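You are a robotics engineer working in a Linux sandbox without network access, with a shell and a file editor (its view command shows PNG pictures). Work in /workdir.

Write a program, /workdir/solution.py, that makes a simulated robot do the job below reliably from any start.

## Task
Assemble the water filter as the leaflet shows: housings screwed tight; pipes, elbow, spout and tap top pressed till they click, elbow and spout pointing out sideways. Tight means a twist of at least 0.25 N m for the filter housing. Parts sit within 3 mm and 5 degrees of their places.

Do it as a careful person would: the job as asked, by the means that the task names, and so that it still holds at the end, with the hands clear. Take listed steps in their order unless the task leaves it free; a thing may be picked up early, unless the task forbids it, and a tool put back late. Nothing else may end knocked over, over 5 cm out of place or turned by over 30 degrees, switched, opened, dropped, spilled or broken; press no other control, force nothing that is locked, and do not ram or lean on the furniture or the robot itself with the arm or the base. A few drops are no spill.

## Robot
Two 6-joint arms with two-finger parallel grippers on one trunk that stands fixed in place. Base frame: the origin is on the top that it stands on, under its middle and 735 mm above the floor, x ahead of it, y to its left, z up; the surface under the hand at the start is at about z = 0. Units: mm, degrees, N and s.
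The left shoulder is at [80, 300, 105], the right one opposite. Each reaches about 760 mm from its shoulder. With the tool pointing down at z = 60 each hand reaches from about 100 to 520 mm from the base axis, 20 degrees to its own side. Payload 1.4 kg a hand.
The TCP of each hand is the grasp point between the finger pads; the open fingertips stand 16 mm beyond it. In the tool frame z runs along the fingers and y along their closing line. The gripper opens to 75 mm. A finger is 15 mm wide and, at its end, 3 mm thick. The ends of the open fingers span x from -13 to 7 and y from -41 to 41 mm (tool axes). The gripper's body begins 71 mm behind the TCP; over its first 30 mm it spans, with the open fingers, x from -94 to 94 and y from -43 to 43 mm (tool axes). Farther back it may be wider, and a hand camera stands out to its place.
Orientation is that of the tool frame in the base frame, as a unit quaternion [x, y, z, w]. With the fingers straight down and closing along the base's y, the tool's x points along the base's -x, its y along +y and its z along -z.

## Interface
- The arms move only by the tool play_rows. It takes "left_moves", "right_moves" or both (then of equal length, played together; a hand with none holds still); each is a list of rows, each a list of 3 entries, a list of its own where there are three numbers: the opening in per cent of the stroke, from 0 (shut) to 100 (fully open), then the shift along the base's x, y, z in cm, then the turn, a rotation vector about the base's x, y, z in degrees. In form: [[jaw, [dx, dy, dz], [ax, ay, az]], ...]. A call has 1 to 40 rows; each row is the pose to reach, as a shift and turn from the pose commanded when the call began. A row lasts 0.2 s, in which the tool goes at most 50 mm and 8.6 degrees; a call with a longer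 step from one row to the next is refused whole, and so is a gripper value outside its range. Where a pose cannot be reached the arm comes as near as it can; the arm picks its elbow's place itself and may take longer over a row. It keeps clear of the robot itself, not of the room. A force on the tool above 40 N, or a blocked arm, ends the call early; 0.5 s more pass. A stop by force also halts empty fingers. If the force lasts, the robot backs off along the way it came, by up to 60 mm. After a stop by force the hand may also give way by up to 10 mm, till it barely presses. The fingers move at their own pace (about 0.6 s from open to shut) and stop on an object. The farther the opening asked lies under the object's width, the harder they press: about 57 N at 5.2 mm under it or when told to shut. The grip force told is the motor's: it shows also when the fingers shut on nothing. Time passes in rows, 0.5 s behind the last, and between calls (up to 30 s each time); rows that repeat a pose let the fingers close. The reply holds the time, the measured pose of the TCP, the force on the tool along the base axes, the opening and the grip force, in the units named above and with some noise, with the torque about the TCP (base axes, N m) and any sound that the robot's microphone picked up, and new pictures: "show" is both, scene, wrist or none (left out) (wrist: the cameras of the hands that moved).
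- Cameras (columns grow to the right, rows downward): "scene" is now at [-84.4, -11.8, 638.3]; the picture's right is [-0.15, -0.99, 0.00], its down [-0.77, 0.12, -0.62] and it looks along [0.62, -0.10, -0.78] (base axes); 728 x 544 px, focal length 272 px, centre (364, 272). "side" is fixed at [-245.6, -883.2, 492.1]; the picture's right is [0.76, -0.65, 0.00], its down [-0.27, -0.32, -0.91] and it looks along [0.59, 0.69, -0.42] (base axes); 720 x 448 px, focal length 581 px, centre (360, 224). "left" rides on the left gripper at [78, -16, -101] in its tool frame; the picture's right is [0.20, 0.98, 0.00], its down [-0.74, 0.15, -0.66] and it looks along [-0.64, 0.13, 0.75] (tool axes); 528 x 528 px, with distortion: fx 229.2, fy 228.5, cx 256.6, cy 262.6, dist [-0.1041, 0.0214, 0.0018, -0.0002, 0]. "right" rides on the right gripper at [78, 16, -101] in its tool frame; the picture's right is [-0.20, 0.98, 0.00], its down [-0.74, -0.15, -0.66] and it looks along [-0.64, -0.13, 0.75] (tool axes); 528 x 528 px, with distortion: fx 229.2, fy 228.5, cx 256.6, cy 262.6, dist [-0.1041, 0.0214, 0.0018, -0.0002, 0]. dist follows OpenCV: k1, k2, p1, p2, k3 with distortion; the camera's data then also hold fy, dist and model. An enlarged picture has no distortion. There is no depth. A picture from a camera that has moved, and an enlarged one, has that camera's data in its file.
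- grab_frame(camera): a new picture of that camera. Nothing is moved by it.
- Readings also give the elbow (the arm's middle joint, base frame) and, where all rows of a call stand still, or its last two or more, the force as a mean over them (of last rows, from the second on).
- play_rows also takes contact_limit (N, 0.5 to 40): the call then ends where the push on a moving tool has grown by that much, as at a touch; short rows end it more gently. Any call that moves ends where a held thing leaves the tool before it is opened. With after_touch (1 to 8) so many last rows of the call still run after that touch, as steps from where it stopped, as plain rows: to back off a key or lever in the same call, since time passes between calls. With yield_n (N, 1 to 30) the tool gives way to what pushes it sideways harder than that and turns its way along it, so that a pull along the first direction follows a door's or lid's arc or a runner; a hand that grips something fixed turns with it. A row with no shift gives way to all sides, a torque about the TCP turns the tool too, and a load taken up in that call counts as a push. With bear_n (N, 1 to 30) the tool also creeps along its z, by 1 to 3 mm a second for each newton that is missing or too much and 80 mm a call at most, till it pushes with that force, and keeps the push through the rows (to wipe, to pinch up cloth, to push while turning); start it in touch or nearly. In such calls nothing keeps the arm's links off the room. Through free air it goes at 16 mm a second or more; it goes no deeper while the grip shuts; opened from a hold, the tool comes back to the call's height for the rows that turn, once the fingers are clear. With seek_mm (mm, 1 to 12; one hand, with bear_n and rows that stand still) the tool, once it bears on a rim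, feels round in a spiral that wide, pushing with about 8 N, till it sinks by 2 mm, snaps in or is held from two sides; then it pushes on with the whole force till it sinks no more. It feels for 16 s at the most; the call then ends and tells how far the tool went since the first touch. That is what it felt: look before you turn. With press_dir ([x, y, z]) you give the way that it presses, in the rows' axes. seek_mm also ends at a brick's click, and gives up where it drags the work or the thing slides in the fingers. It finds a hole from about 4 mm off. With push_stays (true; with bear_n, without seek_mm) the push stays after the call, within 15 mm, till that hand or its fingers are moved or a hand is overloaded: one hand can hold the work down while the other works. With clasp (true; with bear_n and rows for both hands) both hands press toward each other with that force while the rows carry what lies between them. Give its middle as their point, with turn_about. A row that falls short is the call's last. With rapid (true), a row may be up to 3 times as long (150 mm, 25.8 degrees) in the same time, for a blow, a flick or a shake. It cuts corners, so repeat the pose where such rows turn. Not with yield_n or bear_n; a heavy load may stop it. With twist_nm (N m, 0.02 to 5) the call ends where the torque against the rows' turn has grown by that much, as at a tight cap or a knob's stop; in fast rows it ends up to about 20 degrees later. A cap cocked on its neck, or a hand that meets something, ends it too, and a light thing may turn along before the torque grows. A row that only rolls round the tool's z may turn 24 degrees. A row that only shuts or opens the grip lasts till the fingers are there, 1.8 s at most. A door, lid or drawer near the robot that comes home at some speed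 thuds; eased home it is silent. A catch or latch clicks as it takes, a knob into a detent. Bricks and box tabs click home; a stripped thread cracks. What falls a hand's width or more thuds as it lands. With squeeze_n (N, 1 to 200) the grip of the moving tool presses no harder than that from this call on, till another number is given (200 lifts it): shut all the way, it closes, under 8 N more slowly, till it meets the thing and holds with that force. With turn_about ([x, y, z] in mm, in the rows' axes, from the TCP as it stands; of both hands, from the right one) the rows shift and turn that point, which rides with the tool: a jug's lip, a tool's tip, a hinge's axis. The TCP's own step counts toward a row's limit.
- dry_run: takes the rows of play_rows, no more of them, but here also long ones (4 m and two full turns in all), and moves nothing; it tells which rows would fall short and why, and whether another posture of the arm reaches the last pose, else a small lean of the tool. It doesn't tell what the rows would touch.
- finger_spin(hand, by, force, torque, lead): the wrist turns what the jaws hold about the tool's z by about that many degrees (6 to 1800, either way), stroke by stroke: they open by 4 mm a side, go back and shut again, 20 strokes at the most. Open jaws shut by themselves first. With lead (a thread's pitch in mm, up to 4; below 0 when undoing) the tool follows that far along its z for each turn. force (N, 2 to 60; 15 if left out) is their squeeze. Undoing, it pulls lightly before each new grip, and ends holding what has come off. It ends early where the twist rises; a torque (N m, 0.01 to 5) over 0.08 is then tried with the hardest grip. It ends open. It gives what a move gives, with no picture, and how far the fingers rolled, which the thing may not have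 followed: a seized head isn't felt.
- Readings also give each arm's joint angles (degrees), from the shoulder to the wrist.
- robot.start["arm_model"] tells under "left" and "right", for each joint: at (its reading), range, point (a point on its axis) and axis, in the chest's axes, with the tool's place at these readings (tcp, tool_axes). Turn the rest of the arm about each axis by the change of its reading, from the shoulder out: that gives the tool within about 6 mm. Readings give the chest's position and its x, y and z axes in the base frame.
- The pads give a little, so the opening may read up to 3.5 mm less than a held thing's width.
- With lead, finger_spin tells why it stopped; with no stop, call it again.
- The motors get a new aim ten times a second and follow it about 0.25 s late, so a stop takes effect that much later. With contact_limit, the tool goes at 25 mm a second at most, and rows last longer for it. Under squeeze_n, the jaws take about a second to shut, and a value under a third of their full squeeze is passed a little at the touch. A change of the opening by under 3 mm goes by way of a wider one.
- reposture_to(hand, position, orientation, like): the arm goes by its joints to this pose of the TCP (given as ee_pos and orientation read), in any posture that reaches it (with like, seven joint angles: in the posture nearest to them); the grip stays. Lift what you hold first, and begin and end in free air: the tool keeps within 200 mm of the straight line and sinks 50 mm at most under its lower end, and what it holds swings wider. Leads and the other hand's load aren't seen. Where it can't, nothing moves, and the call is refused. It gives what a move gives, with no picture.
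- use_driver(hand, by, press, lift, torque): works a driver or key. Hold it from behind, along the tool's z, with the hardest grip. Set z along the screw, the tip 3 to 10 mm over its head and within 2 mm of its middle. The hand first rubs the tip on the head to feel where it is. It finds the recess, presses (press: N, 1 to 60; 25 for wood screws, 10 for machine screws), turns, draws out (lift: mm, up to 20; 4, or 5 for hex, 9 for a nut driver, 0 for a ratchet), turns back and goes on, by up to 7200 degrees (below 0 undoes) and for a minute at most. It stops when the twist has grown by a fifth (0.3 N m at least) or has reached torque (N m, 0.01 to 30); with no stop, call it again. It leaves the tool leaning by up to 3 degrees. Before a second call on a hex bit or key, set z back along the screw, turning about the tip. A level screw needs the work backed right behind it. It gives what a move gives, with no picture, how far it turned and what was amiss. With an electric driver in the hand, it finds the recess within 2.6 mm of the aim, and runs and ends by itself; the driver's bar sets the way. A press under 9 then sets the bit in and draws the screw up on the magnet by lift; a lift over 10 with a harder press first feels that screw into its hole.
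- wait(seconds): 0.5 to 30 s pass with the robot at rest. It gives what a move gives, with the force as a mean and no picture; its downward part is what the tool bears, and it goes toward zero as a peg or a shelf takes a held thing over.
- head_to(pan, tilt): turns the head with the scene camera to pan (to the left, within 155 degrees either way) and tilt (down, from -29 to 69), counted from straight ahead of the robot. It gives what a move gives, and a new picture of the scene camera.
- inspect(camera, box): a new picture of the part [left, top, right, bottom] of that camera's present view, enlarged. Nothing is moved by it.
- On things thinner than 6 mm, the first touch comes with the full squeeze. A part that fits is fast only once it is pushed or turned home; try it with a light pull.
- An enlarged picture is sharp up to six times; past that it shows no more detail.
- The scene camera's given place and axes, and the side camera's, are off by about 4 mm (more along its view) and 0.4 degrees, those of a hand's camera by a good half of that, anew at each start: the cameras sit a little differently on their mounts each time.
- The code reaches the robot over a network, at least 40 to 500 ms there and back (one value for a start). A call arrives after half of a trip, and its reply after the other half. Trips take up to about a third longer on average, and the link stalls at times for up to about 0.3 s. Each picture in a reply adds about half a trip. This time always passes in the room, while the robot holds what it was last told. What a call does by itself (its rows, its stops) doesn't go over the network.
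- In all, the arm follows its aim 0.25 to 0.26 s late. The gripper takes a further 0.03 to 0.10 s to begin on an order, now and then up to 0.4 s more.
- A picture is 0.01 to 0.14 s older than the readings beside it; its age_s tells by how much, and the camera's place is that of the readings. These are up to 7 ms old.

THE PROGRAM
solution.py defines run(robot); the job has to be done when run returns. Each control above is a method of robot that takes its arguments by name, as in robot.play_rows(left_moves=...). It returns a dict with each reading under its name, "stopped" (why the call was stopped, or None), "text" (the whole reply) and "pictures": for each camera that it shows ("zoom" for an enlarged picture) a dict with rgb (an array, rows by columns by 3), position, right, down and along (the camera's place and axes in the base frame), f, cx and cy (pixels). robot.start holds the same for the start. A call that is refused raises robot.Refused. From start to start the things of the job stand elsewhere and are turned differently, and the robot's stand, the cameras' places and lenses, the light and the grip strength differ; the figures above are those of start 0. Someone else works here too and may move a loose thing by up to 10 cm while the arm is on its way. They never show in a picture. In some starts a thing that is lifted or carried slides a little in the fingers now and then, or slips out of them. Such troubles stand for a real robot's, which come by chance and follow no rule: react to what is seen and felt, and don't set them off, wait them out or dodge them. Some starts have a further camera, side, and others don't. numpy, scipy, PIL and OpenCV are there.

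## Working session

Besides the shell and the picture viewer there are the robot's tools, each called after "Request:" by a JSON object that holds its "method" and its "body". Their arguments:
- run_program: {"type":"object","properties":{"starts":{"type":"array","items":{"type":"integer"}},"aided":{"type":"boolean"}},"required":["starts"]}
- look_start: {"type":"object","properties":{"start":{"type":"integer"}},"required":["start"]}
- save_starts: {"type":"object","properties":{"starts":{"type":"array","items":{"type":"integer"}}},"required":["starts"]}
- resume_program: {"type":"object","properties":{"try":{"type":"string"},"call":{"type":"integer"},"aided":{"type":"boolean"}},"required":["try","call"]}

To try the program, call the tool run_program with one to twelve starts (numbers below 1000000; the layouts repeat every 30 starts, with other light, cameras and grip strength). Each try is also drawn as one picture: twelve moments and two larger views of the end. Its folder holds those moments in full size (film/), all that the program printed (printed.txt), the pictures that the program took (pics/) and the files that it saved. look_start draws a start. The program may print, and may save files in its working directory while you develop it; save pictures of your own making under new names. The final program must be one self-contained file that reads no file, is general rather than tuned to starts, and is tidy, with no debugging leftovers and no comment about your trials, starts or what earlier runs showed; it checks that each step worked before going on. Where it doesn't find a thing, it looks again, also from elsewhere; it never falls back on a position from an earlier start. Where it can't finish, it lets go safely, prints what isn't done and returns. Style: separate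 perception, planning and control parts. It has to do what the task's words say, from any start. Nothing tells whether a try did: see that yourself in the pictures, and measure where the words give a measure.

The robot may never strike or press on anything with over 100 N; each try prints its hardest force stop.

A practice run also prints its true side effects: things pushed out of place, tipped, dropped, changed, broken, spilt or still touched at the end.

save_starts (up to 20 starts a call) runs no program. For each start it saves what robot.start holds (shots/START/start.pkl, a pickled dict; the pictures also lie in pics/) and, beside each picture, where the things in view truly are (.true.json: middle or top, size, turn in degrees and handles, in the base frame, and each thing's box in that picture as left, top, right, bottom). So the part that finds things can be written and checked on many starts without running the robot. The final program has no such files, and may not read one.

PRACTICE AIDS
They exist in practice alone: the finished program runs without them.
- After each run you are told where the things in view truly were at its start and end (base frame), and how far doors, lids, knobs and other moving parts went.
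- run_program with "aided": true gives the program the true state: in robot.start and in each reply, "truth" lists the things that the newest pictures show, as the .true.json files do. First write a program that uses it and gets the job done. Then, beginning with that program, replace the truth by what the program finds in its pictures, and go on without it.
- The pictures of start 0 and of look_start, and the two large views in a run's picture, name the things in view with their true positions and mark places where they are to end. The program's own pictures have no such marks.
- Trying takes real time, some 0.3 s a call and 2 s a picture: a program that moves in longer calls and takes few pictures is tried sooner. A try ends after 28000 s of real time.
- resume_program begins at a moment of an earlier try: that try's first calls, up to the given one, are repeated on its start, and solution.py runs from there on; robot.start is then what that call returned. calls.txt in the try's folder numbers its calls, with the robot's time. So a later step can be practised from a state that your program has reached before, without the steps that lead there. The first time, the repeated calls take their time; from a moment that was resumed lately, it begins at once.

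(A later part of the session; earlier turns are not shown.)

```bash
cd /workdir && cat src/s80_eyes.py src/s70_arm.py
```

```text
from s70_arm import *  #DEV

# ======================================================================================
# PERCEPTION AT WORK: takes the pictures and keeps the world and the calibration up to date.
# ======================================================================================

# How far a part may lie from where it is thought to be in the fingers: along and about the tool's axes.
KNOWN_GRIP = ((0.6, 0.3, 0.6), (0.7, 1.5, 0.7))
FRESH_GRIP = ((2.0, 1.5, 2.0), (2.5, 4.0, 2.5))
SLIPPED_GRIP = ((5.0, 1.5, 5.0), (5.0, 8.0, 5.0))


def nudged_onto_edges(view, shape, T, screens, span):
    """A pose shifted across the line of sight, by up to span millimetres, to where its outline fits best."""
    middle = apply(T, shape.middle)
    while view.pixel_size(middle) < span / 22:
        view = view.halved()
    size = view.pixel_size(middle)
    steps = np.arange(-int(span / size) - 1, int(span / size) + 2)
    shifts = np.array(list(itertools.product(steps, steps)))
    scores = Outline(view, shape, T, screens).search(shifts, view.edge_maps(2)) - 0.05 * (norm(shifts) * size / span) ** 2
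    turning = view.T[:3, :3] @ np.cross(EZ, np.r_[shifts[scores.argmax()] / view.f, 0.0])
    return small_moves(np.r_[0, 0, 0, turning / DEG], view.eye) @ T


def slipped_poses(view, kind, frame, grip):
    """The likeliest poses of a part that has swung or slid between the pads."""
    view = view.halved()
    maps, shifts = view.edge_maps(2), np.array(list(itertools.product((-3, 0, 3), range(-6, 7, 3))))
    tried = []
    for swing, x, z in itertools.product(np.arange(-96, 97, 12) * DEG, (-9.0, 0.0, 9.0), (-9.0, 0.0, 9.0)):
        for spin in (0.0,) if kind.is_round else (-25 * DEG, 0.0, 25 * DEG):
            T = frame @ shift(x, 0.0, z + 8.0) @ turn(1, swing) @ shift(z=-8.0) @ grip @ turn(2, spin)
            outline = Outline(view, kind.shape, T, (), 7.0)
            tried.append((outline.search(shifts, maps).max() * min(1.0, outline.share / 0.4), T))
    tried.sort(key=lambda entry: -entry[0])
    return [nudged_onto_edges(view, kind.shape, T, (), 5.0) for _, T in tried[:4]]


class Eyes:
    def __init__(self, robot, arms, calibration):
        self.robot, self.arms, self.calibration = robot, arms, calibration
        self.world, self.white, self.head, self.correction = None, np.ones(3), None, np.eye(4)
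        self.lenses = {hand: View(robot.start["pictures"][hand]) for hand in HANDS}
        self.lens_mounts = {hand: inverse(pose_from_reading(robot.start, hand)) @ self.lenses[hand].told for hand in HANDS}

    def arm_screens(self, hands=HANDS):
        return [arm_solid(hand, self.arms[hand].q) for hand in hands]

    def scene_view(self, picture):
        view = View(picture, self.white)
        view.T, view.screens = self.correction @ view.told, self.arm_screens()
        return view

    def scene_zoom(self, corners):
        pixels = self.head.project(corners)
        low, high = pixels.min(0).clip(0, self.head.size - 40), pixels.max(0).clip(40, self.head.size)
        return self.scene_view(self.robot.inspect(camera="scene", box=[int(v) for v in (*low, *high)])["pictures"]["zoom"])

    def scene_tiles(self, board):
        """Enlarged views that cover the table."""
        tile = np.array(list(itertools.product((-150, 150), (-185, 185), (0, 50))))
        return [self.scene_zoom(tile + (board[0, 3] + x, board[1, 3] + y, 0)) for y in (470, 157, -157, -470) for x in (-125, 130)]

    def first_survey(self):
        """Turns the head to the board for good, and measures the board; returns views of the table."""
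        board = rough_board(View(self.robot.head_to(pan=0.0, tilt=52.0)["pictures"]["scene"]))
        picture = self.robot.head_to(pan=math.degrees(math.atan2(board[1, 3], 640.0)), tilt=52.0)["pictures"]["scene"]
        self.white = white_balance(View(picture), board)
        self.head = self.scene_view(picture)
        tiles = self.scene_tiles(board)
        board, self.correction = measure_board(tiles, board)
        for view in tiles + [self.head]:
            view.T = self.correction @ view.told
        self.world = World(board)
        return tiles

    def survey(self, tiles=None, on_base=False):
        """Looks the whole table over: finds the base, drops the parts that have gone, adds those that are missing."""
        world = self.world
        if tiles is None:
            self.head = self.scene_view(self.robot.grab_frame(camera="scene")["pictures"]["scene"])
            tiles = self.scene_tiles(world.board)
        if world.base is None or quality([Outline(v, BASE, world.base, world.screens(base=False)) for v in tiles], 3.0)[0] < 0.4:
            base = find_base(self.head, tiles, world)
            if base is None:
                raise Trouble("the base is not to be seen")
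            world.set_base(base)
            self.calibration.loosen_base(2.0, 0.4)
        for part in world.loose():
            views = best_views(tiles, part.middle, part.kind.shape.reach, 1)
            screens = world.screens([part])
            if views and Outline(views[0], part.kind.shape, part.T, screens).share > 0.5:
                T = nudged_onto_edges(views[0], part.kind.shape, part.T, screens, 4.0)
                if quality([Outline(views[0], part.kind.shape, T, screens)], 2.0)[0] < FAINT * part.kind.sure:
                    world.parts.remove(part)
        Finder(tiles, world).add_missing()
        if on_base:
            Finder(tiles, world, on_base).add_missing((world.base[:3, 3], 200.0))
        log("   tiles", [show("survey", v, [Outline(v, p.kind.shape, p.T, world.screens([p]), 6) for p in world.standing()]) for v in tiles][0])  #DEV
        log("survey", [f"{p.kind.name[:4]}{p.middle.round().astype(int).tolist()}{getattr(p, 'share', 0):.2f}".replace(" ", "") for p in world.loose()], "missing", [k.name for k in missing_parts(world)])  #DEV

    def wrist_view(self, arm, point=None, radius=0.0):
        """A picture from the hand: all of it, or enlarged round a point."""
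        hand, lens = arm.hand, self.lenses[arm.hand]
        if point is None:
            reply = self.robot.grab_frame(camera=hand)
        else:
            lens.T = arm.camera_frame @ self.lens_mounts[hand]
            half = np.clip(radius / lens.pixel_size(point), 70.0, lens.size.min() / 2 - 1)
            centre = lens.project(point).clip(half, lens.size - half)
            reply = self.robot.inspect(camera=hand, box=[int(v) for v in (*(centre - half), *(centre + half))])
        if hand + "_ee_pos" in reply:
            arm.note(reply)
        view = View(reply["pictures"][hand if point is None else "zoom"], self.white)
        self.calibration.move_on(hand, arm.q)
        self.place(view, arm)
        return view

    def place(self, view, arm):
        self.calibration.place_view(view, arm.hand, arm.posture)
        tool = arm.tool
        view.screens = [finger.moved(tool) for finger in finger_screens(round(arm.width))] + self.arm_screens([other(arm.hand)])

    def sight(self, arm, view, shape, T, screens, own_spread=None, start=None, least=0.35):
        """Fits a thing that is expected at T, and learns from it. Returns its pose, or None if it does not fit."""
        centred = pose(position=shape.middle)
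        expected = T @ centred
        slopes, firmness = self.calibration.expect(arm.hand, arm.posture, expected[:3, 3], own_spread)
        doubt = math.sqrt(np.linalg.eigvalsh(np.linalg.inv(firmness)[:3, :3]).max())
        if start is None:
            start = nudged_onto_edges(view, shape, T, screens, np.clip(3.0 * doubt, 5.0, 45.0))
        outlines_at = lambda M: [Outline(view, shape, M @ inverse(centred), screens)]
        widths = (8.0, 5.0, 3.0, 2.0, 1.3, 1.0) if doubt > 4.0 else (4.0, 2.5, 1.5, 1.0)
        seen, gained = fit_pose(start @ centred, outlines_at, expected, firmness, widths)
        share, surprise = quality(outlines_at(seen))[0], difference(seen, expected)
        log("   sight", share, "chi", round(surprise @ firmness @ surprise), surprise[:3], surprise[3:] / DEG, show(f"sight {share:.2f}", view, outlines_at(seen)))  #DEV
        if share < least or surprise @ firmness @ surprise > 60.0:
            return None
        before = view.T
        base_step = self.calibration.learn(slopes, firmness, surprise, gained)
        self.world.set_base(nudged(self.world.base @ pose(position=BASE.middle), base_step) @ pose(position=-BASE.middle))
        self.place(view, arm)
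        return view.T @ inverse(before) @ seen @ inverse(centred)

    def sight_base(self, arm, view, more_screens=()):
        """Returns whether the base is seen, be it some way off where it was."""
        screens = self.world.screens(base=False) + list(more_screens)
        if self.sight(arm, view, BASE, self.world.base, screens) is not None:
            return True
        covariance = self.calibration.covariance.copy()
        self.calibration.loosen_base((10.0, 10.0, 1.0), (0.5, 0.5, 3.0))
        if self.sight(arm, view, BASE, self.world.base, screens, least=0.5) is not None:
            return True
        self.calibration.covariance = covariance
        return False

    def sight_part(self, arm, part):
        """Looks at a loose part from close by. Returns whether it is there; its pose is then known to the hand."""
        kind, world = part.kind, self.world
        view = self.wrist_view(arm, part.middle, 1.15 * kind.shape.reach + 24.0)
        small, screens = coarsened(view, 0.42), world.screens([part])
        near = (apply(part.T, search_shape(kind).middle), 22.0)
        fits = Finder([small], world, world.over_base(part.middle)).candidates(kind, 2, near, [part])
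        start = nudged_onto_edges(small, kind.shape, part.T, screens, 12.0)
        T, share, evidence = fit_resting(small, kind, start, world.obstacles([part]), screens, 8.0, ((5.0, 3.0), (2.0, 1.0)))
        log("   look", "prior", share, evidence, [f[1:] for f in fits])  #DEV
        fits = [(T, share, evidence + 0.15 * abs(evidence) + 2.0)] * bool(share > FAINT * kind.sure) + fits
        if not fits:
            log("   not there", show("not there", view, [Outline(view, kind.shape, part.T, screens)]))  #DEV
            return False
        T = max(fits, key=lambda fit: fit[2])[0]
        T = min((T @ same for same in kind.equals(SPINS * 3)), key=lambda C: norm(difference(C, part.T)[3:]))
        lowest = apply(T, kind.corners)[apply(T, kind.corners)[:, 2].argmin()]
        sunk = 0.7 if abs(lowest[2] - world.floor(lowest)) < 1.0 else 2.5
        T = self.sight(arm, view, kind.shape, T, screens, spread((8.0, 8.0, sunk), 5.0), T, FAINT * kind.sure * 0.8)
        if T is not None:
            log("   part moved", apply(T, kind.shape.middle) - part.middle, kind.apart(T, part.T)[1] / DEG)  #DEV
            part.T, part.doubtful = T, False
        return T is not None

    def sight_held(self, arm, view, kind, grip, looseness):
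        """Fits the part in the fingers. grip: its pose in the camera's frame as last known.
        Returns the new one, or None if the part is not to be seen there."""
        shape, frame = kind.shape, arm.camera_frame
        pivot = inverse(grip) @ shift(z=8.0)
        outlines_at = lambda M: [Outline(view, shape, M @ inverse(pivot))]
        firmness = information(*looseness, frame[:3, :3])

        def fitted(start, expected, firmness):
            M = fit_pose(start @ pivot, outlines_at, expected @ pivot, firmness, (6.0, 4.0, 2.5, 1.5, 1.0))[0]
            return quality(outlines_at(M))[0], M @ inverse(pivot)

        T = frame @ grip
        fits = [fitted(start, T, firmness) for start in (T, nudged_onto_edges(view, shape, T, (), 3.0 * max(looseness[0])))]
        if max(share for share, _ in fits) < kind.sure:
            firmness = information(*SLIPPED_GRIP, frame[:3, :3])
            slipped = [fitted(start, start, firmness) for start in slipped_poses(view, kind, frame, grip)]
            log("   slipped?", [f[0] for f in fits], [f[0] for f in slipped])  #DEV
            fits += [(share - 0.08, M) for share, M in slipped]
        share, seen = max(fits, key=lambda fit: fit[0])
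        d = difference(inverse(frame) @ seen @ pivot, grip @ pivot); log("   held", share, d[:3], d[3:] / DEG, show(f"held {share:.2f}", view, [Outline(view, shape, seen)]))  #DEV
        return inverse(frame) @ seen if share > 0.55 * kind.sure else None

    def sight_near(self, view, part, shift_mm, turn_deg, start=None, screens=()):
        """Fits a part close to where it is thought to be. Returns the share of its outline seen, and its pose."""
        shape, screens = part.kind.shape, self.world.screens([part]) + list(screens)
        centred = pose(position=shape.middle)
        outlines_at = lambda M: [Outline(view, shape, M @ inverse(centred), screens)]
        M = fit_pose((part.T if start is None else start) @ centred, outlines_at, part.T @ centred,
                     information(shift_mm, turn_deg), (5.0, 3.0, 2.0, 1.3, 1.0))[0]
        return quality(outlines_at(M))[0], M @ inverse(centred)

    def sits_well(self, arm, part):
        """Whether a part that has been let go is seen in its place, and the pose in which it is seen best, if any."""
        kind = part.kind
        view = self.wrist_view(arm, part.middle, max(kind.shape.reach + 15.0, 75.0))
        self.sight_base(arm, view)
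        home_share, home = self.sight_near(view, part, (0.8, 0.8, 0.6), (0.6, 0.6, 1.5))
        share, seen = max((self.sight_near(view, part, 4.0, 4.0, lifted(part.T, rise * EZ)) for rise in (0.0, 4.0, 9.0, kind.entry)),
                          key=lambda fit: fit[0])
        zs, zT = self.sight_near(view, part, (0.3, 0.3, 4.0), (0.3, 0.3, 3.0), seen)  #DEV
        off = lambda T: np.r_[self.world.base[:3, :3].T @ (apply(T, kind.shape.middle) - part.middle), kind.apart(T, part.T)[1] / DEG]  #DEV
        log("  SITS", kind.name[:5], home_share, off(home), "free", share, off(seen), "z", zs, off(zT)[2:], show("home", view, [Outline(view, kind.shape, home, self.world.screens([part]))]))  #DEV
        distance, angle = kind.apart(home, part.T)
        well = home_share > max(0.6 * kind.sure, share - 0.08) and distance < 2.8 and angle < 4.0 * DEG
        return well, seen if share > FAINT * kind.sure else None
from s65_paths import *  #DEV
from devlog import log, show, now, checkpoint, restore, Tap  #DEV

# ======================================================================================
# CONTROL, ONE ARM: rows for the robot, with the joints' friction and sag allowed for.
# ======================================================================================

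JOINT_STIFFNESS = np.array([80.0, 80.0, 80.0, 10.0, 10.0, 10.0])
FRICTION_BAND = np.array([0.35, 0.62, 0.75, 0.5, 0.5, 0.42]) * DEG


class Trouble(Exception):
    """A step did not go as planned."""


class Stopped(Trouble):
    """The robot ended a move early."""


def row_load(a, b):
    """The share of a row's longest step that lies between two tool poses."""
    step = difference(a, b)
    return max(norm(step[:3]) / 47.0, norm(step[3:]) / (8.1 * DEG))


class Arm:
    """q is what the joints read, aim what their motors were last told; both follow the robot's replies."""

    def __init__(self, robot, hand, calibration):
        self.robot, self.hand, self.calibration = robot, hand, calibration
        self.opening, self.heard = FULL_OPENING, []
        self.note(robot.start)
        self.aim, self.signs = self.q, np.ones(6)
        # For each joint, the aim leads the reading by sag + sign * band; both are learnt on the way.
        self.play_model = np.c_[np.zeros(6), FRICTION_BAND]
        self.play_spread = np.tile(np.diag([0.3 * DEG, 0.15 * DEG]) ** 2, (6, 1, 1))
        self.learnt_at = self.q

    def note(self, reply):
        self.q = solve_joints(self.hand, pose_from_reading(reply, self.hand))[0]
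        self.width = reply[self.hand + "_width"]
        self.heard += re.findall(r"[a-z]+", str(reply.get("heard", "")))
        self.reply = reply  #DEV

    @property
    def posture(self):
        return self.q, (self.aim - self.q) / DEG

    @property
    def tool(self):
        return self.calibration.tool(self.hand, self.posture)

    @property
    def camera_frame(self):
        return self.tool @ self.calibration.mount(self.hand)

    def kinematics(self):
        return self.calibration.kinematics(self.hand)

    def lead(self, signs):
        return self.play_model[:, 0] + signs * self.play_model[:, 1]

    def joints_for(self, tool, signs=0.0):
        return self.calibration.joints_for(self.hand, tool, self.lead(signs) / DEG)

    def synchronise(self, q=None):
        """Makes the commanded pose known again by commanding it outright."""
        q = self.q if q is None else q
        T = forward(self.hand, q)
        self.note(self.robot.reposture_to(hand=self.hand, position=T[:3, 3].tolist(),
                                          orientation=Rotation.from_matrix(T[:3, :3]).as_quat().tolist()))
        self.aim = q

    def play(self, aims, opening=None, **options):
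        """Plays joint aims as rows, with further rows put in where a step is too long."""
        self.opening = self.opening if opening is None else float(np.clip(opening, 0.0, FULL_OPENING))
        rows = [self.aim]
        for aim in np.clip(aims, JOINT_LOW - 1.3 * DEG, JOINT_HIGH + 1.3 * DEG):
            count = math.ceil(row_load(forward(self.hand, rows[-1]), forward(self.hand, aim)) * 1.02) or 1
            rows += list(np.linspace(rows[-1], aim, count + 1)[1:])
        rows = rows[1:]
        while rows:
            steps = [difference(T, forward(self.hand, self.aim)) for T in forward(self.hand, np.array(rows[:40]))]
            steps = list(itertools.takewhile(lambda step: norm(step[3:]) < 160 * DEG, steps))
            moves = [[100.0 * self.opening / FULL_OPENING, (s[:3] / 10).tolist(), (s[3:] / DEG).tolist()] for s in steps]
            reply = self.robot.play_rows(**{self.hand + "_moves": moves}, **options)
            self.note(reply)
            self.aim, rows = rows[len(steps) - 1], rows[len(steps):]
            if reply["stopped"]:
                self.synchronise()
                raise Stopped(f"the {self.hand} arm was stopped: {reply['stopped']}")
            if "out of reach" in reply["text"]:
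                self.synchronise()
                raise Trouble(f"the {self.hand} arm fell short of a pose")

    def travel(self, waypoints, opening=None):
        """Straight moves of the joints through free air, eased at every corner."""
        corners = [self.aim] + [q for q, before in zip(waypoints, [self.q] + list(waypoints)) if np.abs(q - before).max() > 1e-4]
        if len(corners) < 2:
            return
        last = corners[-1] - (corners[-2] if len(corners) > 2 else self.q)
        self.signs = np.where(np.abs(last) > 0.3 * DEG, np.sign(last), self.signs)
        corners[-1] = corners[-1] + self.lead(self.signs * ramp(np.abs(last), 0.1 * DEG, 0.5 * DEG))
        aims = []
        for a, b in zip(corners, corners[1:]):
            poses = forward(self.hand, np.linspace(a, b, 13))
            loads = np.cumsum([0.0] + [max(row_load(*pair), np.abs(b - a).max() / (144 * DEG), 1e-6) for pair in zip(poses, poses[1:])])
            count = math.ceil(loads[-1] + 1.3)
            speeds = np.minimum(1.0, np.minimum(0.5 + 0.5 * np.arange(count), 0.25 + 0.45 * np.arange(count)[::-1]))
            shares = np.interp(np.cumsum(speeds) / speeds.sum() * loads[-1], loads, np.linspace(0.0, 1.0, 13))
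            aims += list(a + shares[:, None] * (b - a))
        self.play(aims, opening)

    def slide(self, goal, speed=60.0, opening=None):
        """Moves the tool on a straight line to a true pose."""
        start = self.tool
        count = max(2, math.ceil(row_load(start, goal) * 235.0 / speed))
        line = np.array([self.joints_for(between(start, goal, share)) for share in np.arange(count + 1) / count])
        travel = line[-1] - line[0]
        moving = np.abs(travel) > 0.25 * DEG
        self.signs = np.where(moving, np.sign(travel), self.signs)
        line = line[1:] + self.joints_for(goal, self.signs) - line[-1]
        self.play(line + np.where(moving, self.lead(self.signs), self.aim - self.q), opening)

    def glide(self, goal, run_up, free=True):
        """Comes exactly to a true pose from the one that lies off it by the vector run_up. Every joint ends by
        moving one way, against its friction, whose lead is known. free: nothing is in the way, so that the
        error tells about the joints. Returns what is left of the error."""
        travel = self.joints_for(goal) - self.joints_for(lifted(goal, run_up))
        signs = np.where(np.abs(travel) > 0.15 * DEG, np.sign(travel), self.signs)
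        end = self.joints_for(goal, signs)
        spare = signs * np.maximum(0.45 * DEG - signs * travel, 0.0)
        start = end - travel - spare
        behind = signs * (start - self.q) > -0.1 * DEG
        aims = [start + self.lead(np.where(behind, signs, -signs))] * (1 if behind.all() else 3)
        left = np.linspace(1.0, 0.0, 6 + int(norm(run_up) / 9))[1:, None]
        line = np.array([self.joints_for(lifted(goal, run_up * share ** 1.6), signs) for share in left[:, 0]])
        self.play(aims + list(line - spare * left ** 2.5 + self.lead(signs)))
        self.signs = signs
        miss = difference(self.tool, goal)
        log("   glide", miss[:3], "dq", (self.q - end) * signs / DEG)  #DEV
        if free and np.abs(self.q - end).max() < 1.0 * DEG:
            self.learn_play()
        return miss

    def learn_play(self):
        self.play_spread[:, 0, 0] += (0.04 * DEG) ** 2 + (0.4 * DEG * min(norm(self.q - self.learnt_at), 1.0)) ** 2
        causes = np.c_[np.ones(6), self.signs]
        pull = np.einsum("jab,jb->ja", self.play_spread, causes)
        gain = pull / (np.sum(pull * causes, 1) + (0.06 * DEG) ** 2)[:, None]
        self.play_model += gain * (self.aim - self.q - self.lead(self.signs))[:, None]
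        self.play_spread -= gain[:, :, None] * pull[:, None]
        self.learnt_at = self.q

    def signs_along(self, travel):
        """Which way each joint's friction works during a motion of the joints; 0 for those that hardly move."""
        return np.clip(travel / (0.12 * np.abs(travel).max() + 1e-9), -1.0, 1.0)

    def load(self, point, signs=0.0):
        """The force (N) and torque (N m) that the motors' springs put on the work at a point."""
        effects = joint_effects(self.hand, self.q, point) * np.array([1e-3] * 3 + [1.0] * 3)[:, None]
        return np.linalg.solve(effects.T, JOINT_STIFFNESS * (self.aim - self.q - self.lead(signs)))

    def strain(self, load, point, q):
        """The lead of the aims that makes the motors put a force and a torque on a point."""
        return joint_effects(self.hand, q, point).T @ (load * (1e-3, 1e-3, 1e-3, 1.0, 1.0, 1.0)) / JOINT_STIFFNESS

    def bear(self, load, point, step, rows=3):
        """Leans on the work with a force and a torque, and follows it by a small step if it gives way.
        Returns by how much the point shifted and turned."""
        before, travel = self.tool, np.linalg.solve(joint_effects(self.hand, self.q, point), step)
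        aim = self.q + travel + self.lead(self.signs_along(travel)) + self.strain(load, point, self.q)
        self.play(np.linspace(self.aim, aim, rows + 1)[1:])
        return difference(self.tool @ inverse(before) @ pose(position=point), pose(position=point))

    def relax(self):
        """Takes the push off the work."""
        calm = self.q + self.lead(0.0)
        self.play([(self.aim + calm) / 2, calm])

    def grip(self, opening, **options):
        self.play([self.aim] * 2, opening, **options)

    def follow(self, tools, load=np.zeros(6), point=np.zeros(3), **options):
        """Moves the tool through true poses, one a row, with the friction of each joint allowed for."""
        line = np.array([self.joints_for(tool) for tool in tools])
        signs = np.array([self.signs_along(step) for step in np.gradient(line, axis=0)])
        self.signs = np.where(np.abs(signs[-1]) > 0.5, np.sign(signs[-1]), self.signs)
        self.play([q + self.lead(s) + self.strain(load, point, q) for q, s in zip(line, signs)], **options)
        return signs[-1]
```

```bash
cd /workdir && cat src/s40_finding.py
```

```text
from s30_vision import *  #DEV

# ======================================================================================
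# PERCEPTION, HIGH LEVEL: the model of the table, and finding things in pictures.
# ======================================================================================

FAINT = 0.68


class Part:
    """One part: loose, held or fitted. T is its pose in the robot's frame."""

    def __init__(self, kind, T, doubtful=False):
        self.kind, self.T, self.doubtful, self.place, self.held = kind, T, doubtful, None, False

    @property
    def middle(self):
        return apply(self.T, self.kind.shape.middle)

    def solid(self):
        return self.kind.body.moved(self.T)

    def screen(self):
        return self.kind.shape.opaque.moved(self.T)


class World:
    """What is known of the things on the table.
    refuted: (kind, point) of sightings that a close look did not bear out. shunned: tool poses that gave trouble."""

    def __init__(self, board):
        self.board, self.base, self.parts = board, None, []
        self.refuted, self.shunned = [], []
        self.fixed = [TABLE_BLOCK] + KEEP_OUT + [solid.moved(board) for solid in BOARD_SOLIDS]
        self.floors = [TABLE_BLOCK, self.fixed[1 + len(ROBOT_SOLIDS)]]
        self.fittings = ROBOT_SOLIDS + [solid.moved(board) for solid in BOARD_SOLIDS[1:-2]]

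    def set_base(self, T):
        self.base = T
        for part in self.parts:
            if part.place is not None:
                part.T = T @ part.place

    def standing(self, without=()):
        return [part for part in self.parts if not part.held and part not in without]

    def loose(self, kind=None):
        return [part for part in self.standing() if part.place is None and kind in (None, part.kind)]

    def base_solids(self):
        return [] if self.base is None else [BASE_BLOCK.moved(self.base), BASE.rods.moved(self.base)]

    def obstacles(self, without=()):
        return Obstacles(self.fixed + self.base_solids() + [part.solid() for part in self.standing(without)])

    def screens(self, without=(), base=True):
        """The solids that can hide something."""
        solids = [part.screen() for part in self.standing(without)]
        return solids + self.fittings[-4:] + (self.base_solids() if base else [])

    def floor(self, points):
        """The height of the table or of the board under points."""
        low, high = BOARD_BLOCK.bounds()
        local = points[..., :2] - self.board[:2, 3]
        return BOARD_TOP * ((local > low[:2]) & (local < high[:2])).all(-1)

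    def over_base(self, points):
        return (np.abs(apply(inverse(self.base), points)[..., :2]) < BASE_BLOCK.bounds()[1][:2]).all(-1)

    def on_table(self, points):
        local = points[..., :2] - self.board[:2, 3]
        return (points[..., 0] > 20.0) & (local[..., 0] < 370.0) & (np.abs(local[..., 1]) < TABLE_HALF_WIDTH)


def from_above(view, height, low, high, step):
    """The colours of a level plane as a map (rows along x), and where on it each cell lies."""
    x, y = np.meshgrid(np.arange(low[0], high[0], step), np.arange(low[1], high[1], step), indexing="ij")
    cells = np.stack([x, y, np.full_like(x, height)], -1)
    return sample(view.colours(), view.project(cells)), cells


def rough_board(view):
    """The board is the tan rectangle on the grey table."""
    colours, cells = from_above(view, BOARD_TOP, (60, -1000), (700, 1000), 4.0)
    tan = np.log((colours[..., 0] + 5) / (colours[..., 2] + 5))
    tan = np.where(np.abs(tan) > 0.55, 0.0, tan).astype(np.float32)
    low, high = BOARD_BLOCK.bounds()
    rim, depth, width = 10, 70, round((high[1] - low[1]) / 4)
    pattern = np.full((rim + depth, width + 2 * rim), -1.0, np.float32)
    pattern[rim:, rim:-rim] = 0.0
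    pattern[rim:, rim:-rim] = -pattern.sum() / (depth * width)
    match = cv2.filter2D(tan, -1, pattern, anchor=(0, 0))[:-rim - depth, :-width - 2 * rim]
    row, column = np.unravel_index(match.argmax(), match.shape)
    return pose(position=cells[row + rim, column + rim] - (low[0] + 2, low[1] + 2, 0))


def white_balance(view, board):
    """The leaflet's paper tells the colour of the light."""
    across, up = np.meshgrid(np.linspace(-430, -30, 40), np.linspace(0.05, 0.6, 12))
    paper = np.stack([177 + 153 * up, across, 264 * up], -1).reshape(1, -1, 3)
    colours = sample(view.colours(), view.project(apply(board, paper[0]))[None])[0]
    white = np.median(colours[colours.sum(1) >= np.median(colours.sum(1))], 0)
    return np.clip(white / white[1], 0.85, 1.15)


def measure_board(views, rough):
    """Fits the board, which is level and square to the robot. Returns its pose and the correction of the camera."""
    seen, _ = fit_pose(rough, lambda T: [Outline(v, BOARD, T) for v in views], rough, information(12.0, 0.6),
                       widths=(14.0, 9.0, 6.0, 3.0, 1.5, 1.0))
    eye = pose(position=views[0].eye)
    board = eye @ pose(seen[:3, :3].T) @ inverse(eye) @ seen
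    board[2, 3] = BOARD_TOP
    return board, board @ inverse(seen)


def quality(outlines, slack=1.5):
    """The share of outlines that lies on edges, and the evidence (mm of edge) that this gives."""
    found, length = sum(outline.tally(slack) for outline in outlines) + np.array([0.0, 1e-6])
    return found / length, found - 0.3 * length


def base_guesses(view, world):
    """Likely poses of the base, a white slab with dark necks, in a view of the whole table."""
    step, size = 4.0, 101
    top = world.board[:3, 3] + (0, 0, BASE_HEIGHT)
    colours, cells = from_above(view, top[2], top[:2] - (400, 700), top[:2] + (370, 700), step)
    white = np.log(colours.min(-1) + 10) + np.log(0.6 + 0.4 * tint_likeness(colours, NEUTRAL))
    flat = cells.reshape(-1, 3)
    unseen = view.covered(world.fittings[:6]).astype(np.float32)
    unseen = (sample(unseen, view.project(cells)) > 0) | ~world.on_table(flat).reshape(white.shape)
    white = np.where(unseen, np.median(white[~unseen]), white).astype(np.float32)
    grid = np.stack(np.meshgrid(*[(np.arange(size) - size // 2) * step] * 2, indexing="ij"), -1)
    guesses = []
    for yaw in np.arange(0, 360, 5) * DEG:
        local = grid @ turn(2, yaw)[:2, :2]
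        border = (np.abs(local) - (165, 70)).max(-1)
        necks = np.min([norm(local - xy) for xy in NECKS], 0) < 22
        light, dark = (border < -3) & ~necks, (border > 8) & (border < 28)
        pattern = light / light.sum() - 0.6 * dark / dark.sum() - 0.4 * necks / necks.sum()
        match = cv2.filter2D(white, -1, pattern.astype(np.float32), borderType=cv2.BORDER_REPLICATE)
        guesses.append((match.max(), pose(position=flat[match.argmax()]) @ turn(2, yaw)))
    guesses.sort(key=lambda guess: -guess[0])
    chosen = []
    for _, T in guesses:
        if all(norm(difference(T, C) * (1, 1, 1, 150, 150, 150)) > 35 for C in chosen):
            chosen.append(T)
    return chosen[:4] + [chosen[0] @ turn(2, math.pi)]


def fit_base(views, world, T, firmness, widths):
    screens = world.screens(base=False)
    outlines_at = lambda T: [Outline(view, BASE, T, screens) for view in views]
    T, gained = fit_pose(T, outlines_at, T, firmness, widths)
    return T, gained, quality(outlines_at(T))


def find_base(wide, views, world):
    """The pose of the base, or None."""
    firmness, halves = information((15.0, 15.0, 2.0), (1.2, 1.2, 5.0)), [view.halved() for view in views]
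    fits = [fit_base(halves, world, T, firmness, (8.0, 5.0, 3.0, 1.5)) for T in base_guesses(wide, world)]
    T, _, (share, _) = fit_base(views, world, max(fits, key=lambda fit: fit[2][1])[0], firmness, (3.0, 1.5, 1.0))
    return T if share > 0.4 else None


@functools.lru_cache(maxsize=None)
def attitudes(kind):
    """The ways in which a loose part may be turned about its middle, closely enough for a search:
    the number of the rest or lean, the rotation, and the height of the middle."""
    shape, chosen = search_shape(kind), []
    count = 4 * int(np.clip(round(shape.reach / 6), 3, 15))
    for group, rest in enumerate(kind.rests[:1] if kind is SPOUT else kind.rests + kind.leans):
        for T in turn(2, np.arange(count) * 2 * math.pi / count) @ rest @ pose(position=-shape.middle):
            if all(kind.apart(T, C)[1] > 1.2 * math.pi / count for g, C, _ in chosen if g == group):
                chosen.append((group, T, -apply(T, shape.skin)[:, 2].min()))
    return chosen


def search_shape(kind):
    return SPOUT_STEM if kind is SPOUT else kind.shape


def search_maps(view, kind, known):
    """The view's edges as far as they could be those of the part."""
    maps = view.edge_maps(2)
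    if kind.colour in (RED, GREEN, BLUE, ORANGE):
        width = 2 * round((9.0 if kind is PIPE else 1.0) / view.table_scale()) + 5
        likeness = np.where(known, 0.0, view.tint(kind.colour)).astype(np.float32)
        maps = (maps * (0.2 + 0.8 * cv2.dilate(likeness, np.ones((width, width), np.uint8)))).astype(np.uint8)
    return np.where(known, np.uint8(70), maps)


def standing_at(view, world, attitude, pixel):
    """The pose of a part that has its middle at a pixel and stands on the base, the board or the table."""
    _, T, height = attitude
    high = view.on_plane(pixel, height + world.base[2, 3])[0]
    if world.over_base(high):
        return lifted(T, high)
    return lifted(T, view.on_plane(pixel, height + world.floor(view.on_plane(pixel, height + BOARD_TOP)[0]))[0])


def likely_spots(view, kind, world, known, region, count):
    """Where the part's outline fits the view's edges best: scores and points. known and region are masks."""
    shape, maps = search_shape(kind), search_maps(view, kind, known)
    width = max(3, round(min(shape.reach, 32.0) / view.table_scale()))
    density = lambda mask: cv2.blur((mask & ~known).astype(np.float32), (2 * width + 1,) * 2)
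    if kind.colour in (RED, GREEN, BLUE, ORANGE):
        region = region & (density(view.tint(kind.colour) > 0.5) > 0.03)
    else:
        region = region & (density(maps.max(0) > 110) > 0.1) & (density(view.tint(kind.colour) > 0.5) > 0.2)
    stride = 2 if shape.reach < 40 else 3
    pixels = np.argwhere(region[::stride, ::stride])[:, ::-1] * stride
    cells = (pixels // 122) @ (1, 100)
    scores, choices, ways = np.zeros(len(pixels)), np.zeros(len(pixels), int), attitudes(kind)
    for name in np.unique(cells):
        members = np.nonzero(cells == name)[0]
        centre = pixels[members].mean(0).round()
        for k, way in enumerate(ways):
            outline = Outline(view, shape, standing_at(view, world, way, centre), None, max(3.5, shape.reach / 10))
            found = outline.search(pixels[members] - centre, maps)
            choices[members[found > scores[members]]] = k
            scores[members] = np.maximum(scores[members], found)
    spots = []
    while len(spots) < count and len(scores) and scores.max() > 0.3:
        k = scores.argmax()
        spots.append((scores[k], apply(standing_at(view, world, ways[choices[k]], pixels[k]), shape.middle)))
        scores[norm(pixels - pixels[k]) < 0.5 * width + 2] = 0.0
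    return spots


def come_to_rest(kind, T, eye, ground):
    """The part moved along the line of sight to the lowest place where it is clear of the ground."""
    skin = apply(T, kind.shape.skin)
    skin = skin[np.argsort(skin[:, 2])[:300]] if kind is not SPOUT else skin[::3]
    ray = eye - skin.mean(0)
    ray = ray / max(ray[2], 0.2 * norm(ray))
    rises = -skin[:, 2].min() / ray[2] + np.arange(0.0, 62.0, 2.0)
    for lot in (rises[:12], rises[12:]):
        gaps = ground.gaps(skin + lot[:, None, None] * ray, far=2.0).min(1)
        if gaps.max() > -1.2:
            k = np.argmax(gaps > -1.2)
            return lifted(T, ray * (lot[k] - gaps[k]))
    return lifted(T, ray * (rises[0] + BOARD_TOP))


def best_views(views, point, reach, count):
    """The views that have a point farthest inside them."""
    room = [min(view.project(point).min(), (view.size - view.project(point)).min()) * view.pixel_size(point)
            - 200.0 * view.hidden(point[None])[0] for view in views]
    return [views[k] for k in np.argsort(room)[::-1][:count] if room[k] > -0.5 * reach - 200.0]


def fit_resting(view, kind, T, ground, screens, tilt, widths=((3.0, 2.0), (1.5, 1.0)), shape=None):
    """Fits a part that rests on the ground, tilting it by about so many degrees: its pose and its quality."""
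    shape = shape or kind.shape
    centred = pose(position=shape.middle)
    outlines_at = lambda M: [Outline(view, shape, M @ inverse(centred), screens)]
    expected = T
    for stage in widths:
        M = come_to_rest(kind, T, view.eye, ground) @ centred
        firmness = information((8.0, 8.0, 1.5), 1.0, frame_along(view.eye - M[:3, 3]))
        firmness[3:, 3:] = information(1.0, (tilt, tilt, 15.0))[3:, 3:]
        T = fit_pose(M, outlines_at, pose(expected[:3, :3], M[:3, 3]), firmness, stage)[0] @ inverse(centred)
    outlines = outlines_at(T @ centred)
    share, evidence = quality(outlines)
    sunk = ground.gaps(apply(T, kind.hull)).min()
    doubt = min(1.0, outlines[0].share / 0.3) * ramp(sunk, -8.0, -4.0)
    return T, share * doubt, min(evidence, evidence * doubt)


def turn_spout(view, T, ground, screens):
    """With its stem found, tries the spout's hook all the way round."""
    maps, tried = view.edge_maps(3), []
    shifts = np.array(list(itertools.product(range(-6, 7, 2), repeat=2)))
    for roll in np.arange(0, 360, 12) * DEG:
        rolled = T @ turn(2, roll)
        for pitch in {0.0, math.asin(np.clip(-rolled[2, 0] * 0.42 - rolled[2, 2], 0.0, 1.0))}:
            C = nudged(rolled, np.r_[0, 0, 0, pitch * unit(np.cross(rolled[:3, 2], EZ))])
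            tried.append((Outline(view, SPOUT.shape, C, screens).search(shifts, maps).max(), C))
    tried.sort(key=lambda entry: -entry[0])
    return max((fit_resting(view, SPOUT, C, ground, screens, 8.0, ((6.0, 3.0), (2.0, 1.2))) for _, C in tried[:4]),
               key=lambda fit: fit[2])


def coarsened(view, scale):
    """The view halved until a pixel on the table is about so many millimetres wide."""
    while view.table_scale() < scale:
        view = view.halved()
    return view


class Finder:
    """Looks for parts in a set of views, and on top of the base only if told to."""

    def __init__(self, views, world, on_base=False):
        self.views, self.world, self.on_base = views, world, on_base
        self.small = [coarsened(view, 0.9) for view in views]

    def spots(self, kind, count, known, near):
        found = []
        for view in self.small:
            grid = np.stack(np.meshgrid(*(np.arange(0, n, 4) for n in view.size)), -1)
            region = self.world.on_table(view.on_plane(grid, 25.0))
            if near is not None:
                region &= norm(np.cross(view.rays(grid), near[0] - view.eye)) < near[1]
            region = np.kron(region.reshape(grid.shape[:2]), np.ones((4, 4), bool))[:view.size[1], :view.size[0]]
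            if region.any():
                found += likely_spots(view, kind, self.world, view.covered(known + view.screens, 1), region, count)
        chosen = []
        for _, point in sorted(found, key=lambda spot: -spot[0]):
            if all(norm(np.cross(unit(point - self.views[0].eye), point - c)) > 9.0 for c in chosen):
                chosen.append(point)
        return chosen[:count]

    def identify(self, kind, point, ground, screens, known):
        """The best fit of a part round a point: pose, share of its outline seen, evidence."""
        shape = search_shape(kind)
        fits = [(None, 0.0, -1e9)]
        for view in best_views(self.views, point, shape.reach, 1):
            maps = view.made(("search", kind.name, len(known)), lambda: search_maps(view, kind, view.covered(known, 0)))
            span = np.arange(-5, 6) * max(1, round(1.3 / view.pixel_size(point)))
            shifts, centre, best = np.array(list(itertools.product(span, span))), view.project(point), {}
            for way in attitudes(kind):
                outline = Outline(view, shape, standing_at(view, self.world, way, centre), None, max(4.0, shape.reach / 7))
                found = outline.search(shifts, maps)
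                best.setdefault(way[0], []).append((found.max(), centre + shifts[found.argmax()], way))
            ranked = [sorted(group, key=lambda entry: -entry[0]) for group in best.values()]
            tried = sorted((entry for group in ranked for entry in group[:2]), key=lambda entry: -entry[0])
            for score, pixel, way in tried[:4] + [entry for entry in tried[4:] if entry[2][0] == 0][:1]:
                if score > 0.7 * tried[0][0]:
                    T, stable = standing_at(view, self.world, way, pixel), way[0] < len(kind.rests)
                    T, share, evidence = fit_resting(view, kind, T, ground, screens, 4.0 if stable else 12.0, shape=shape)
                    fits.append((T, share, evidence - (0.0 if stable else 4.0 + 0.08 * abs(evidence))))
            if kind is SPOUT and max(fit[1] for fit in fits) > 0.25:
                return turn_spout(view, max(fits, key=lambda fit: fit[2])[0], ground, screens)
        return max(fits, key=lambda fit: fit[2])

    def candidates(self, kind, count, near=None, without=()):
        """Fits of a part, best first. near: (point, radius) narrows the search."""
        world = self.world
        known = world.fittings + world.base_solids()[self.on_base:] + [part.screen() for part in world.standing(without)]
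        rims = [BOARD_RIM.moved(world.board)] if kind.colour not in (RED, GREEN, BLUE, ORANGE) else []
        ground, screens = world.obstacles(without), world.screens(without)
        fits = [self.identify(kind, point, ground, screens, known) for point in self.spots(kind, count, known + rims, near)]
        for view in self.views:
            view.release("search")
        return sorted((fit for fit in fits if fit[1] > FAINT * kind.sure), key=lambda fit: -fit[2])

    def add(self, kind, wanted, least, near=None):
        """Enters up to so many further parts of a kind into the world."""
        for T, share, _ in self.candidates(kind, 3 + 3 * wanted, near):
            part = Part(kind, T, doubtful=share < kind.sure)
            refuted = sum(k is kind and norm(point - part.middle) < 15.0 for k, point in self.world.refuted) > (not part.doubtful)
            if wanted and share > least and not refuted and not any(coincide(part, known) for known in self.world.standing()):
                part.share = share  #DEV
                self.world.parts.append(part)
                wanted -= 1

    def add_missing(self, near=None):
        """Clear sightings go first, so that a poor match of one kind cannot take the place of another."""
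        for strictness in (1.0, FAINT):
            for kind, wanted in missing_parts(self.world).items():
                self.add(kind, wanted, kind.sure * strictness, near)


def coincide(part, known):
    """Whether a part would take up the room of another."""
    if part.kind is known.kind and norm(part.middle - known.middle) < 0.7 * min(part.kind.shape.reach, 40.0):
        return True
    return (known.solid().distance(apply(part.T, part.kind.hull)) < -0.5).mean() > 0.12


def missing_parts(world):
    """How many parts of each kind are not accounted for, the most telling kinds first."""
    counts = {kind: sum(k is kind for k, _ in STEPS) - sum(part.kind is kind for part in world.parts)
              for kind in (HOUSING, RESIN, RING, ELBOW, PIPE, TAP, SEDIMENT, CARBON, SPOUT, TRIM, GUIDE)}
    return {kind: count for kind, count in counts.items() if count > 0}
```

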